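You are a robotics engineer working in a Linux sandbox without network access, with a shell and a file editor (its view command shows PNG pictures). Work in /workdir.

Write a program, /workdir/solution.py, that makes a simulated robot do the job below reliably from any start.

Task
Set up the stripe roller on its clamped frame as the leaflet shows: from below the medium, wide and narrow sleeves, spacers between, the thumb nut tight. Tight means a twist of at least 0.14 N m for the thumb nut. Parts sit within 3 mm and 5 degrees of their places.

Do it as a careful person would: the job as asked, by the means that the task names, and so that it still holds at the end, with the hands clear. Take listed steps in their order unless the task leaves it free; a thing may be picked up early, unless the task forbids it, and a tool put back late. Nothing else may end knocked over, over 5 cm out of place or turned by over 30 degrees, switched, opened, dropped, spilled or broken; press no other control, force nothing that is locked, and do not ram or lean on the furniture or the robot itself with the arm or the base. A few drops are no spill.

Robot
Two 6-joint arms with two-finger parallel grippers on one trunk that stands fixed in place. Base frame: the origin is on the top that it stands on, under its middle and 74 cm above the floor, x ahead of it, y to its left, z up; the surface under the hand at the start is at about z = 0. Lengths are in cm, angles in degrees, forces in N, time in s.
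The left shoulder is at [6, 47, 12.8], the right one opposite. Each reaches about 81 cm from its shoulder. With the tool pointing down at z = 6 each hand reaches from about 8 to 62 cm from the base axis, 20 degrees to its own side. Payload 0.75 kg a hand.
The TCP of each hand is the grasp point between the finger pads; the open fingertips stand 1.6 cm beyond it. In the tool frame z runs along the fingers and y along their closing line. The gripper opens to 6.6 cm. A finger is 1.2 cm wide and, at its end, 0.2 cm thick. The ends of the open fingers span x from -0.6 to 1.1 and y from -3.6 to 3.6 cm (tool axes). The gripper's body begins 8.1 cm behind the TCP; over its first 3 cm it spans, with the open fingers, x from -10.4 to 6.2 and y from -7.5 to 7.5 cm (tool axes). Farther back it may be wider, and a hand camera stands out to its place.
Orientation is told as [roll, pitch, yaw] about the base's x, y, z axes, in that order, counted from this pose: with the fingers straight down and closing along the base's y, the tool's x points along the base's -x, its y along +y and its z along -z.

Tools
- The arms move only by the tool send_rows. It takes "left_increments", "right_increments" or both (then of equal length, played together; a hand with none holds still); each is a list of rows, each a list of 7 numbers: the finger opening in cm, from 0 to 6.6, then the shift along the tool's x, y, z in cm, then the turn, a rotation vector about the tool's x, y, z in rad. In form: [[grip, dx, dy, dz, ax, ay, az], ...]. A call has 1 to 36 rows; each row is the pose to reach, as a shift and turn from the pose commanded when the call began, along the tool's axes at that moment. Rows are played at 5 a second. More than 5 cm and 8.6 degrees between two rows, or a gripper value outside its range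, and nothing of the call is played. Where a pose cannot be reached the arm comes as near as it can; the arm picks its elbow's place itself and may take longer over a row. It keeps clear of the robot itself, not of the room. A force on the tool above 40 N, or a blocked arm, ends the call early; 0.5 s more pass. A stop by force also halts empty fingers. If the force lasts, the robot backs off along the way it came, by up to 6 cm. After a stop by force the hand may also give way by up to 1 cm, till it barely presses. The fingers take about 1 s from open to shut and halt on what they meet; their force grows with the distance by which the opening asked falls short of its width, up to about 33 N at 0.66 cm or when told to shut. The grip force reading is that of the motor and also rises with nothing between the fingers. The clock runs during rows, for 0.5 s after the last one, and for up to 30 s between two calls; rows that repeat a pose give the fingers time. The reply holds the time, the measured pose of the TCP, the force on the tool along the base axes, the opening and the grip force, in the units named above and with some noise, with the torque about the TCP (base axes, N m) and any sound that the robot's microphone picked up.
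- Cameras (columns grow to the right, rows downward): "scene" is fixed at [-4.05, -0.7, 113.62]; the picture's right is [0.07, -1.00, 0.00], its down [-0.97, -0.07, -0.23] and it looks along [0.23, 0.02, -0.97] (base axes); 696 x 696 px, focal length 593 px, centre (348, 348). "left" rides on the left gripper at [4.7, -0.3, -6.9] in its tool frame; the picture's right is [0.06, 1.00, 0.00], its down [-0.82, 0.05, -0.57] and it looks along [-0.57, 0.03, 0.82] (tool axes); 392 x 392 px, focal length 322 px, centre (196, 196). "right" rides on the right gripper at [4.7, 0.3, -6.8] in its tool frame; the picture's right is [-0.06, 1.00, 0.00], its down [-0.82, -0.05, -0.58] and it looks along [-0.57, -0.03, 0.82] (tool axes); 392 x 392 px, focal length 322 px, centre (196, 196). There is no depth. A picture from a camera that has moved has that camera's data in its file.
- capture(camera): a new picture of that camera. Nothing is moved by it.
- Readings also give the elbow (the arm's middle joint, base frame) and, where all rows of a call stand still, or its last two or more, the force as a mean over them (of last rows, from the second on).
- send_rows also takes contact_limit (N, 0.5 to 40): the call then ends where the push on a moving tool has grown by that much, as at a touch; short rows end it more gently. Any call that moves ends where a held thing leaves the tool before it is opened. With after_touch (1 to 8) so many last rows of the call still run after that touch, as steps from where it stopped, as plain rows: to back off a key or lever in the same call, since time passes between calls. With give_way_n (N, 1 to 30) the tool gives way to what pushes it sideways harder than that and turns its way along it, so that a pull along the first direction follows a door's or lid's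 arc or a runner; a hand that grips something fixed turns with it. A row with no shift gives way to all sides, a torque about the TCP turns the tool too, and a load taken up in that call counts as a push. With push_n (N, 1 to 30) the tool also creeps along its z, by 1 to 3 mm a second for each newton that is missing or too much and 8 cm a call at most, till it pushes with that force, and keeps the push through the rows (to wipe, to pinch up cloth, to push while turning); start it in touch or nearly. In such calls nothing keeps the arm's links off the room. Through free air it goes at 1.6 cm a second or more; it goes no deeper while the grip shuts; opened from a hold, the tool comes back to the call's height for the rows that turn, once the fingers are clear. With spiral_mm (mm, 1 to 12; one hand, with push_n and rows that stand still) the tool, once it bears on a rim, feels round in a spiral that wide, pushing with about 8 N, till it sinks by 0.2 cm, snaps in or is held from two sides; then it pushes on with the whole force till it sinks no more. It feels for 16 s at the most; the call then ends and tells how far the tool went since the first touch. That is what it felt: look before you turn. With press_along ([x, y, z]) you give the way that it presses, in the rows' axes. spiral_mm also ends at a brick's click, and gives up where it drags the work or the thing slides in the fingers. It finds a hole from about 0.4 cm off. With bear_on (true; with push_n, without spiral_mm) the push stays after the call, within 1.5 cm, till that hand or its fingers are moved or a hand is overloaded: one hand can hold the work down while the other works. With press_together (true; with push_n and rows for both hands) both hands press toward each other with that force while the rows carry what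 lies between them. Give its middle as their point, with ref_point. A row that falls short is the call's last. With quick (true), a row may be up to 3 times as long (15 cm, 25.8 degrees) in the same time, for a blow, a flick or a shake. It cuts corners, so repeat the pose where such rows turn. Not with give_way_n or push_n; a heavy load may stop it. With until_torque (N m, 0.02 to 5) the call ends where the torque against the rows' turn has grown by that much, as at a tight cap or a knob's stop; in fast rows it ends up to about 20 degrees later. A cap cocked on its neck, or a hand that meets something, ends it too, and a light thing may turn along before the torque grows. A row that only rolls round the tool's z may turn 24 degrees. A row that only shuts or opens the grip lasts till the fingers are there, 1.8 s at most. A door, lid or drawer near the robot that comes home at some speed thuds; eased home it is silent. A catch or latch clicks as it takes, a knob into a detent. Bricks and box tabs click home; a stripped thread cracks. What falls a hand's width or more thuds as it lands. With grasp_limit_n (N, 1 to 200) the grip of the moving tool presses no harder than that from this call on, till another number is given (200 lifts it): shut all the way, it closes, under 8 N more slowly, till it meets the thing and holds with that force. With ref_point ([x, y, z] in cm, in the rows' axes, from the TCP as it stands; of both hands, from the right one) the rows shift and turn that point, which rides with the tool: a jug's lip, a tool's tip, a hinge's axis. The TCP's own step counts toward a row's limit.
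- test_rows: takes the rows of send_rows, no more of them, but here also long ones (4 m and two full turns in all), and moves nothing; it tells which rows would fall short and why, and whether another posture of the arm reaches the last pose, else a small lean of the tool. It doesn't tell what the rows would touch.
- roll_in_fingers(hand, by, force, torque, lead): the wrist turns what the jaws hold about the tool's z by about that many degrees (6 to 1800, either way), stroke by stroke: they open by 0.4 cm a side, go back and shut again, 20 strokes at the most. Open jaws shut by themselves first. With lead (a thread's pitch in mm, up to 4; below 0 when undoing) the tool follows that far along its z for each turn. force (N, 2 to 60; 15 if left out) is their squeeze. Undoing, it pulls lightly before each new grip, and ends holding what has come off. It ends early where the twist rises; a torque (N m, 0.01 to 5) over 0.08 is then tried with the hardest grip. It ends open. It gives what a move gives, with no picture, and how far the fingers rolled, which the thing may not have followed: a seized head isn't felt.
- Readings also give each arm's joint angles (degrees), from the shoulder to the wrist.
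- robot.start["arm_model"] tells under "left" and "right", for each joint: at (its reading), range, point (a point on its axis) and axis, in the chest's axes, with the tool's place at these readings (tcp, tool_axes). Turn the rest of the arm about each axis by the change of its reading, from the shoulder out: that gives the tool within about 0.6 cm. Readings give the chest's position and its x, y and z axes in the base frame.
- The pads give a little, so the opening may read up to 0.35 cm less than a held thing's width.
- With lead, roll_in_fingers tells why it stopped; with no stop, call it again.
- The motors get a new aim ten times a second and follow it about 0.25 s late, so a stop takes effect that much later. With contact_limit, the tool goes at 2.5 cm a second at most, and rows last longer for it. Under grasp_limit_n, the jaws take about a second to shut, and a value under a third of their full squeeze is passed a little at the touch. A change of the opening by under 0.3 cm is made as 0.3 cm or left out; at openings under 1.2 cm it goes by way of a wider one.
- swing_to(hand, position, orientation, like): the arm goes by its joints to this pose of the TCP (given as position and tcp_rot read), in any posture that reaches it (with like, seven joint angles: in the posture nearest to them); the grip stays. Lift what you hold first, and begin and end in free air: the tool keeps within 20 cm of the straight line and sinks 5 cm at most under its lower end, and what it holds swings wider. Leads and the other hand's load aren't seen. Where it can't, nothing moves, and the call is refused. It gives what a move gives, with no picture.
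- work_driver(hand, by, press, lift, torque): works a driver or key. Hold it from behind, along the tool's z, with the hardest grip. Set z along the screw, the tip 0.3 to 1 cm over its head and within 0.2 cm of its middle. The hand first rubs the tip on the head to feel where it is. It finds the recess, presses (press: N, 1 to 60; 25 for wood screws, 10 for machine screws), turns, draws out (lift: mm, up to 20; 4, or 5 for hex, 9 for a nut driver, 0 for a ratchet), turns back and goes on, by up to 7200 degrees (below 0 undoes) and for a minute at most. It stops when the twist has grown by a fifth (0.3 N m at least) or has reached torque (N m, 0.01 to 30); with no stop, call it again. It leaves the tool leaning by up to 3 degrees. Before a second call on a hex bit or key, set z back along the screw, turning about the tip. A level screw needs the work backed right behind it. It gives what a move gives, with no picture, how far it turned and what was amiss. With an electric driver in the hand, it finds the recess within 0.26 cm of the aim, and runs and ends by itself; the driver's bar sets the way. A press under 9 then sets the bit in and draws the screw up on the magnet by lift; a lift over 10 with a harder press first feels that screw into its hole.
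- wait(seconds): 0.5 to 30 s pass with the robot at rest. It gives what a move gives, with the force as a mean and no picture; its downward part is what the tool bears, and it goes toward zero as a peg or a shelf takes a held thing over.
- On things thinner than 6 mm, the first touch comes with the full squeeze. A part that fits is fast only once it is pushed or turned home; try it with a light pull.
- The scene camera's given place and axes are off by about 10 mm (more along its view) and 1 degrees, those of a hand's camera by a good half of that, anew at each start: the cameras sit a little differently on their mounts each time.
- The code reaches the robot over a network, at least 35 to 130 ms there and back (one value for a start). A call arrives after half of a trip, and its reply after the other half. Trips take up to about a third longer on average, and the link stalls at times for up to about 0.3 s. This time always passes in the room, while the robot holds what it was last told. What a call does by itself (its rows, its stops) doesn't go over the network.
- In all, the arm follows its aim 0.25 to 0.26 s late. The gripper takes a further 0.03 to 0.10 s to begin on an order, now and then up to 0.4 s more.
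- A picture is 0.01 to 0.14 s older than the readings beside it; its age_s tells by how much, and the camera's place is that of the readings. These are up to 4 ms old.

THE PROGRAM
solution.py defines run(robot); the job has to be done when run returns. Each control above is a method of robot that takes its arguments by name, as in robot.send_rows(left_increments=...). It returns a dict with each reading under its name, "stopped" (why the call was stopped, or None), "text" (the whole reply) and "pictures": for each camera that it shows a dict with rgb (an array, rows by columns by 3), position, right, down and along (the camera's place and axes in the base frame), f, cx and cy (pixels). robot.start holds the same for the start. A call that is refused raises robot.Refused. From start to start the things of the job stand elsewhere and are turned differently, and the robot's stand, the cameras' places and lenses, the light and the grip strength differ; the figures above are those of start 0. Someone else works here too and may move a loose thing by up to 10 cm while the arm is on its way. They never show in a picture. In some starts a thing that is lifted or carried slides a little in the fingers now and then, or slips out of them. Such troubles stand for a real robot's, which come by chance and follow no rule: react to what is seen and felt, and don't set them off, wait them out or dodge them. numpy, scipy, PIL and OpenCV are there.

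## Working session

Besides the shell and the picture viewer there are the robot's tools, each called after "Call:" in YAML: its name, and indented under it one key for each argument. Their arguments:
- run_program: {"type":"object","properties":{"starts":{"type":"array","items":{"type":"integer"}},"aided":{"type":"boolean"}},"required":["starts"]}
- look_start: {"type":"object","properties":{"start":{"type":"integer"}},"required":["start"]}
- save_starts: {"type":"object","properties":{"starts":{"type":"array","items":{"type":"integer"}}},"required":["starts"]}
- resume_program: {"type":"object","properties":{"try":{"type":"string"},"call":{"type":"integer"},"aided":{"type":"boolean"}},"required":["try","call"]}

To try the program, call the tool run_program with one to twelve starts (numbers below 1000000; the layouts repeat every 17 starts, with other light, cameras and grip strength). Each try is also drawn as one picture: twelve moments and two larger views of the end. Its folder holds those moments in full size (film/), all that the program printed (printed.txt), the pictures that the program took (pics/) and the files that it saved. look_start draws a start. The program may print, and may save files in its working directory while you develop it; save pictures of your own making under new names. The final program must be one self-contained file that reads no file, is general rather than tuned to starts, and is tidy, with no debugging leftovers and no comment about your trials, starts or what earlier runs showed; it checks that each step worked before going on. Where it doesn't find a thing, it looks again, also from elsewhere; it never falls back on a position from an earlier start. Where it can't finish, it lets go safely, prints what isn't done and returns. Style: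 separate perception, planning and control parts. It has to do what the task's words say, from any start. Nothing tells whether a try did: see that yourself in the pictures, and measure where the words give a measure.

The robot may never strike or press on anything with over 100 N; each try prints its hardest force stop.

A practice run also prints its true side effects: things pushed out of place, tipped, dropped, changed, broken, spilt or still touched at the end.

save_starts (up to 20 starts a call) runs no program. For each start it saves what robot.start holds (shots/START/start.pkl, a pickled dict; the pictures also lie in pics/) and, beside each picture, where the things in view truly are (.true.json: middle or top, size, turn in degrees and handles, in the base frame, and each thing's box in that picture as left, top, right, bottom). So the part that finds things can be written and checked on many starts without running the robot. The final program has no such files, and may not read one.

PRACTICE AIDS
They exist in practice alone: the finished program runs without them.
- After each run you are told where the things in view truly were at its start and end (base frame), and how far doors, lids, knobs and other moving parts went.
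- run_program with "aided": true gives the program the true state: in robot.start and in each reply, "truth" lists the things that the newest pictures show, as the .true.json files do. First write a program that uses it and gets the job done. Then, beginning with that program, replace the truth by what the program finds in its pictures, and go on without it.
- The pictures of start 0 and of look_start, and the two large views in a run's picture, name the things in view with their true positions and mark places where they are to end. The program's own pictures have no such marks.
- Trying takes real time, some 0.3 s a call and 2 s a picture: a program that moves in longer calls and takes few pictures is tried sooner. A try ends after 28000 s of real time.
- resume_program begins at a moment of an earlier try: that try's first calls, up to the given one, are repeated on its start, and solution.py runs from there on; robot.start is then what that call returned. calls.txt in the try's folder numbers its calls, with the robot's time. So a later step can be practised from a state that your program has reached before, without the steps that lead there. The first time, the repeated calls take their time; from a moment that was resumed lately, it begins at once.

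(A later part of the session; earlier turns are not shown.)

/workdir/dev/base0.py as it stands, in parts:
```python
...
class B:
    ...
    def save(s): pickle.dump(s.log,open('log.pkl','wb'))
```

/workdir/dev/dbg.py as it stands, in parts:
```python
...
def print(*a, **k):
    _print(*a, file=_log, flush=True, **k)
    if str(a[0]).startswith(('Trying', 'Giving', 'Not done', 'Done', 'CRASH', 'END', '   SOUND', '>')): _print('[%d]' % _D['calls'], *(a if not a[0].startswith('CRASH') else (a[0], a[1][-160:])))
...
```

Call:
run_program:
  starts: [5012,5013,5014,5015,5016]

```text
start 5012: the program ran to its end; ended at 788 s after 543 calls; force stops 0; side effects: none; picture: runs/049_start5012/film.png
truly, at the start (base frame, cm): grey end cap middle [21.3, -0.3, 1.1], turned 28.0 degrees; orange end cap middle [31.0, -31.5, 1.1], turned -139.0 degrees; core tube middle [42.2, -21.8, 6.0], turned 97.0 degrees; medium roller sleeve middle [19.7, 17.9, 1.3], turned -28.0 degrees; blue spacer middle [17.4, -15.7, 1.2], turned -129.0 degrees; wide roller sleeve middle [32.8, 17.2, 2.1], turned -109.0 degrees; green spacer middle [17.3, -25.8, 0.7], turned 160.0 degrees; narrow roller sleeve middle [23.0, 27.2, 0.7], turned 2.0 degrees; thumb nut middle [34.8, 8.5, 0.8], turned -127.0 degrees; red tester pot middle [22.5, 65.0, 1.5], turned -85.0 degrees
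truly, at the end (base frame, cm): orange end cap middle [30.5, -7.0, 17.0], turned -164.0 degrees; medium roller sleeve middle [30.5, -6.9, 6.3], turned -7.0 degrees; blue spacer middle [30.5, -6.9, 8.8], turned -113.0 degrees; wide roller sleeve middle [30.5, -6.8, 12.1], turned -93.0 degrees; green spacer middle [30.5, -6.8, 14.9], turned 108.0 degrees; narrow roller sleeve middle [30.5, -7.0, 16.3], turned 37.0 degrees; thumb nut middle [30.5, -7.0, 18.9], turned -159.0 degrees; red tester pot middle [22.5, 65.0, 1.5], turned -85.0 degrees
Done: all parts are on the rod and the thumb nut is tight.

start 5013: the program ran to its end; ended at 760 s after 480 calls; force stops 0; side effects: none; picture: runs/049_start5013/film.png
truly, at the start (base frame, cm): grey end cap middle [11.8, 6.6, 1.1], turned 174.0 degrees; orange end cap middle [8.5, -8.7, 1.1], turned -54.0 degrees; core tube middle [46.0, -28.5, 6.0], turned -37.0 degrees; medium roller sleeve middle [10.5, 16.0, 1.3], turned -61.0 degrees; blue spacer middle [11.3, -22.5, 1.2], turned 58.0 degrees; wide roller sleeve middle [30.3, 17.2, 2.1], turned -159.0 degrees; green spacer middle [22.5, -33.9, 0.7], turned 121.0 degrees; narrow roller sleeve middle [30.3, 26.4, 0.7], turned 117.0 degrees; thumb nut middle [37.1, -4.0, 0.8], turned -85.0 degrees; red tester pot middle [17.5, 65.0, 1.5], turned -85.0 degrees; leaflet middle [47.2, 21.2, 13.3], turned -91.0 degrees
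truly, at the end (base frame, cm): orange end cap middle [25.5, -7.0, 17.0], turned -106.0 degrees; medium roller sleeve middle [25.5, -6.9, 6.3], turned -22.0 degrees; blue spacer middle [25.5, -6.9, 8.8], turned 73.0 degrees; wide roller sleeve middle [25.5, -7.0, 12.1], turned -148.0 degrees; green spacer middle [25.5, -7.0, 14.9], turned 77.0 degrees; narrow roller sleeve middle [25.5, -6.9, 16.3], turned 56.0 degrees; thumb nut middle [25.5, -7.0, 18.9], turned -92.0 degrees; leaflet middle [47.2, 21.2, 13.3], turned -91.0 degrees; red tester pot middle [17.5, 65.0, 1.5], turned -85.0 degrees; right window middle [71.2, 50.3, 53.7], turned to 0.0 degrees (shut 0.0, open 40.0)
truly, parts that move: right window turns from 0 (shut) to 40 (open) degrees: 0 at the start, 0 to 0 on the way, 0 at the end
Done: all parts are on the rod and the thumb nut is tight.

start 5014: the program ran to its end; ended at 772 s after 481 calls; force stops 0; side effects: none; picture: runs/049_start5014/film.png
truly, at the start (base frame, cm): grey end cap middle [21.3, 5.5, 1.1], turned -177.0 degrees; orange end cap middle [13.7, -4.7, 1.1], turned -143.0 degrees; core tube middle [45.0, -19.0, 6.0], turned 63.0 degrees; medium roller sleeve middle [22.2, 24.3, 1.3], turned -115.0 degrees; blue spacer middle [27.2, -28.9, 1.2], turned -161.0 degrees; wide roller sleeve middle [31.4, 21.4, 2.1], turned 130.0 degrees; green spacer middle [9.9, -30.0, 0.7], turned -61.0 degrees; narrow roller sleeve middle [24.2, 34.6, 0.7], turned -117.0 degrees; thumb nut middle [30.2, 13.6, 0.8], turned -97.0 degrees; red tester pot middle [22.5, 70.0, 1.5], turned -85.0 degrees
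truly, at the end (base frame, cm): orange end cap middle [30.6, -2.0, 17.0], turned -104.0 degrees; medium roller sleeve middle [30.6, -2.0, 6.3], turned -174.0 degrees; blue spacer middle [30.5, -2.1, 8.8], turned -171.0 degrees; wide roller sleeve middle [30.6, -2.0, 12.1], turned 141.0 degrees; green spacer middle [30.5, -2.0, 14.9], turned 172.0 degrees; narrow roller sleeve middle [30.6, -2.1, 16.3], turned -169.0 degrees; thumb nut middle [30.5, -2.0, 18.9], turned -108.0 degrees; leaflet middle [52.2, 14.8, 13.3], turned -84.0 degrees; right window middle [76.2, 55.3, 53.7], turned to 0.0 degrees (shut 0.0, open 40.0)
truly, parts that move: right window turns from 0 (shut) to 40 (open) degrees: 0 at the start, 0 to 0 on the way, 0 at the end
Trying again: the thumb nut is not where it was
Done: all parts are on the rod and the thumb nut is tight.

start 5015: the program ran to its end; ended at 760 s after 510 calls; force stops 0; side effects: none; picture: runs/049_start5015/film.png
truly, at the start (base frame, cm): grey end cap middle [40.5, -6.0, 1.1], turned -124.0 degrees; orange end cap middle [39.2, -27.4, 1.1], turned -131.0 degrees; core tube middle [14.9, -20.5, 6.0], turned -80.0 degrees; medium roller sleeve middle [21.6, 13.6, 1.3], turned -121.0 degrees; blue spacer middle [22.4, -22.5, 1.2], turned 130.0 degrees; wide roller sleeve middle [33.5, 20.6, 2.1], turned 56.0 degrees; green spacer middle [19.4, -30.0, 0.7], turned -73.0 degrees; narrow roller sleeve middle [30.0, 32.1, 0.7], turned -69.0 degrees; thumb nut middle [35.5, 10.9, 0.8], turned 144.0 degrees; red tester pot middle [22.5, 70.0, 1.5], turned -85.0 degrees; leaflet middle [51.8, 21.4, 13.3], turned -85.0 degrees
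truly, at the end (base frame, cm): orange end cap middle [30.5, -1.9, 17.0], turned -131.0 degrees; medium roller sleeve middle [30.4, -1.9, 6.3], turned -159.0 degrees; blue spacer middle [30.4, -1.8, 8.8], turned -153.0 degrees; wide roller sleeve middle [30.4, -1.9, 12.1], turned 67.0 degrees; green spacer middle [30.4, -1.8, 14.9], turned -131.0 degrees; narrow roller sleeve middle [30.5, -1.9, 16.3], turned -95.0 degrees; thumb nut middle [30.5, -2.0, 18.9], turned 83.0 degrees; leaflet middle [51.8, 21.4, 13.3], turned -85.0 degrees; red tester pot middle [22.5, 70.0, 1.5], turned -85.0 degrees; right window middle [76.2, 55.3, 53.7], turned to 0.0 degrees (shut 0.0, open 40.0)
truly, parts that move: right window turns from 0 (shut) to 40 (open) degrees: 0 at the start, 0 to 0 on the way, 0 at the end
Trying again: the narrow sleeve is not where it was
Done: all parts are on the rod and the thumb nut is tight.

start 5016: the program ran to its end; ended at 846 s after 578 calls; force stops 0; side effects: none; picture: runs/049_start5016/film.png
truly, at the start (base frame, cm): grey end cap middle [12.7, 7.0, 1.1], turned 139.0 degrees; orange end cap middle [19.2, -8.8, 1.1], turned -143.0 degrees; core tube middle [41.4, -28.4, 6.0], turned -50.0 degrees; medium roller sleeve middle [15.3, 21.2, 1.3], turned -85.0 degrees; blue spacer middle [19.9, -21.7, 1.2], turned -16.0 degrees; wide roller sleeve middle [31.9, 22.2, 2.1], turned 97.0 degrees; green spacer middle [21.4, -37.8, 0.7], turned -17.0 degrees; narrow roller sleeve middle [30.7, 38.2, 0.7], turned -64.0 degrees; thumb nut middle [32.5, 10.8, 0.8], turned -135.0 degrees; leaflet middle [51.8, 19.6, 13.3], turned -82.0 degrees; right window middle [76.2, 55.3, 53.7], turned to 0.0 degrees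 (shut 0.0, open 40.0)
truly, at the end (base frame, cm): grey end cap middle [30.6, -2.0, 5.3], turned -173.0 degrees; orange end cap middle [30.5, -2.0, 17.0], turned -139.0 degrees; medium roller sleeve middle [30.6, -2.0, 6.3], turned -27.0 degrees; blue spacer middle [30.6, -2.0, 8.8], turned 46.0 degrees; wide roller sleeve middle [30.6, -2.0, 12.1], turned 109.0 degrees; green spacer middle [30.6, -2.0, 14.9], turned -97.0 degrees; narrow roller sleeve middle [30.6, -2.0, 16.3], turned -77.0 degrees; thumb nut middle [30.5, -2.0, 18.9], turned 146.0 degrees; leaflet middle [51.8, 19.6, 13.3], turned -82.0 degrees; red tester pot middle [22.5, 70.0, 1.5], turned -85.0 degrees
truly, parts that move: right window turns from 0 (shut) to 40 (open) degrees: 0 at the start, 0 to 0 on the way, 0 at the end
Trying again: the fingers do not get hold of the thumb nut on the rod
Done: all parts are on the rod and the thumb nut is tight.
```

```bash
cd /workdir && for s in 5012 5013 5014 5015 5016; do echo == $s; cat runs/049_start$s/printed.txt; ls runs/049_start$s/film | tail -3; done; python3 - <<'E'
from PIL import Image
im=Image.open('runs/049_start5012/film.png'); print(im.size)
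E
```

```text
== 5012
Done: all parts are on the rod and the thumb nut is tight.
09_593s.png
10_694s.png
11_788s.png
== 5013
Done: all parts are on the rod and the thumb nut is tight.
09_586s.png
10_650s.png
11_760s.png
== 5014
Trying again: the thumb nut is not where it was
Done: all parts are on the rod and the thumb nut is tight.
09_589s.png
10_663s.png
11_772s.png
== 5015
Trying again: the narrow sleeve is not where it was
Done: all parts are on the rod and the thumb nut is tight.
09_581s.png
10_647s.png
11_760s.png
== 5016
Trying again: the fingers do not get hold of the thumb nut on the rod
Done: all parts are on the rod and the thumb nut is tight.
09_624s.png
10_757s.png
11_846s.png
(1280, 1000)
```

View /workdir/runs/049_start5016/film.png

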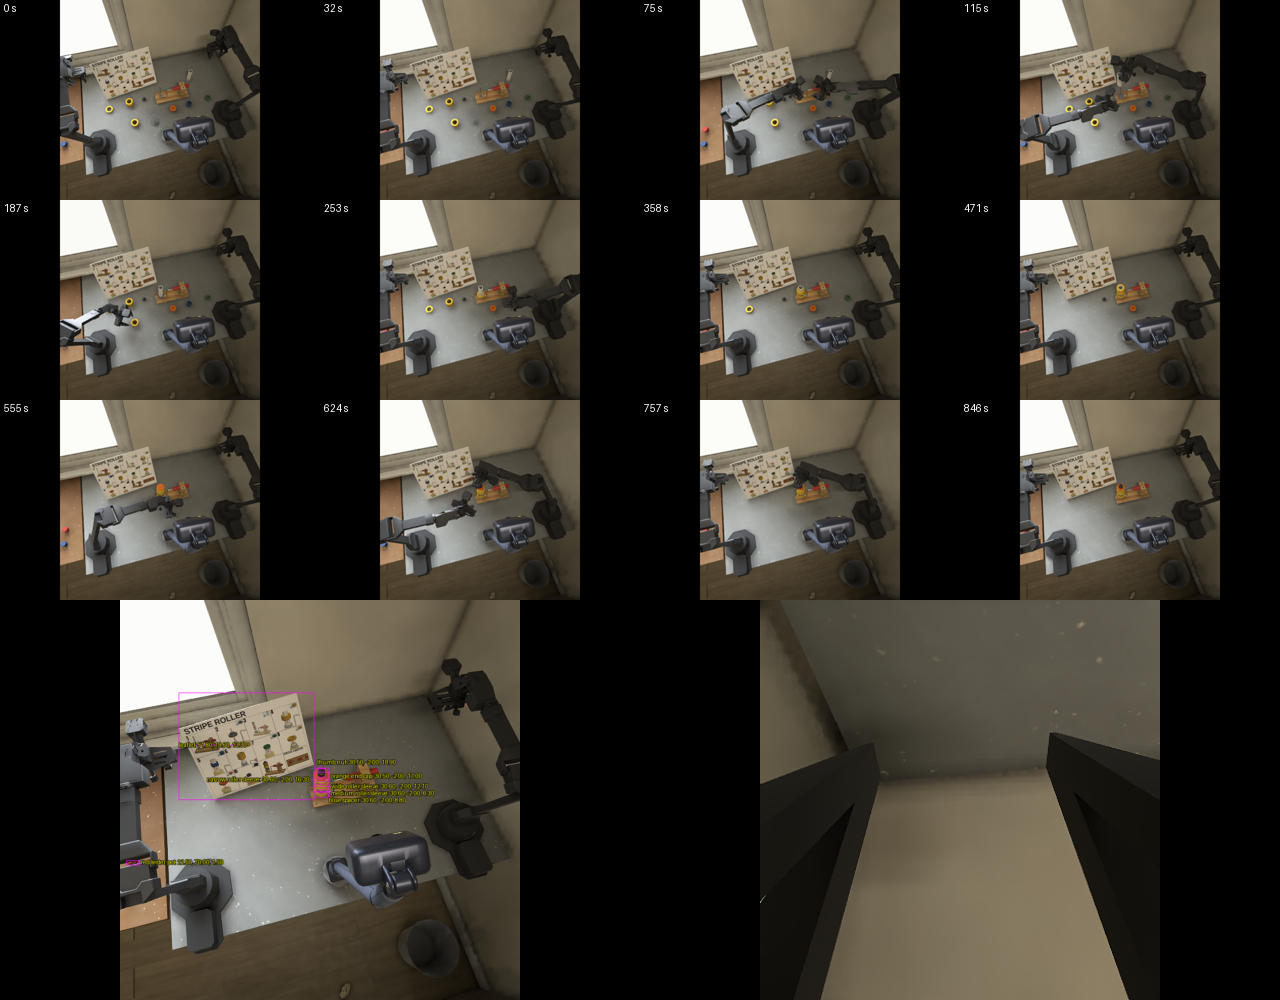

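```bash
cd /workdir && python3 - <<'E'
from PIL import Image, ImageDraw
import glob
W=Image.new('RGB',(1200,1200))
for i,s in enumerate((5012,5013,5014,5015)):
    f=sorted(glob.glob(f'runs/049_start{s}/film/11_*.png'))[0]
    im=Image.open(f).convert('RGB').resize((600,600),Image.LANCZOS)
    ImageDraw.Draw(im).text((8,8),str(s),fill=(255,0,0))
    W.paste(im,(600*(i%2),600*(i//2)))
W.save('dev/ends_049.png')
E
```

```text
(no output)
```

View /workdir/dev/ends_049.png

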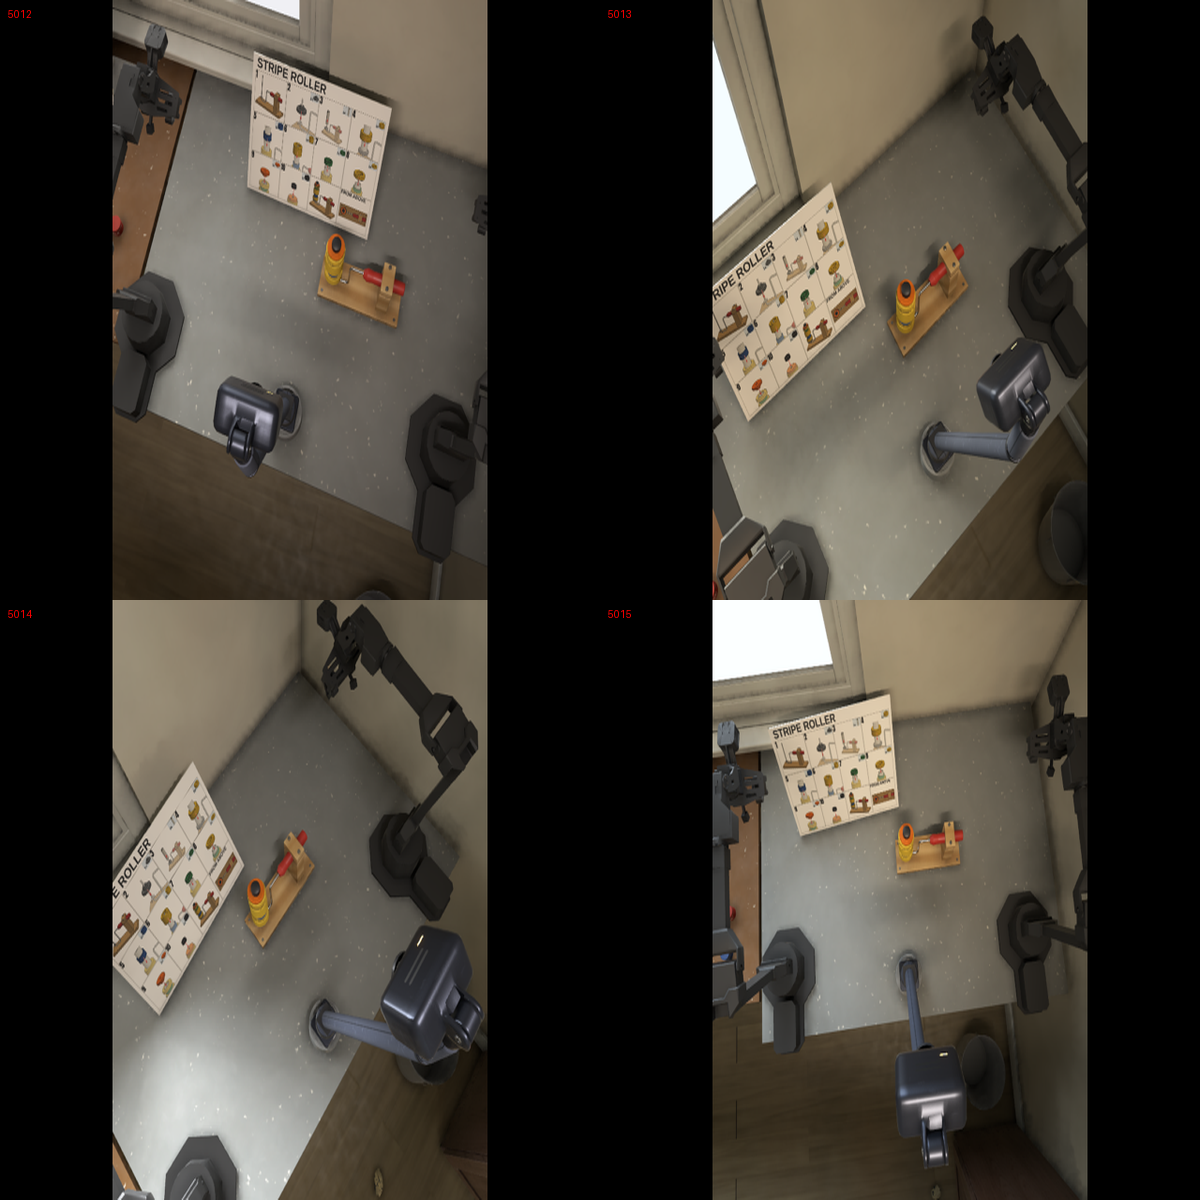

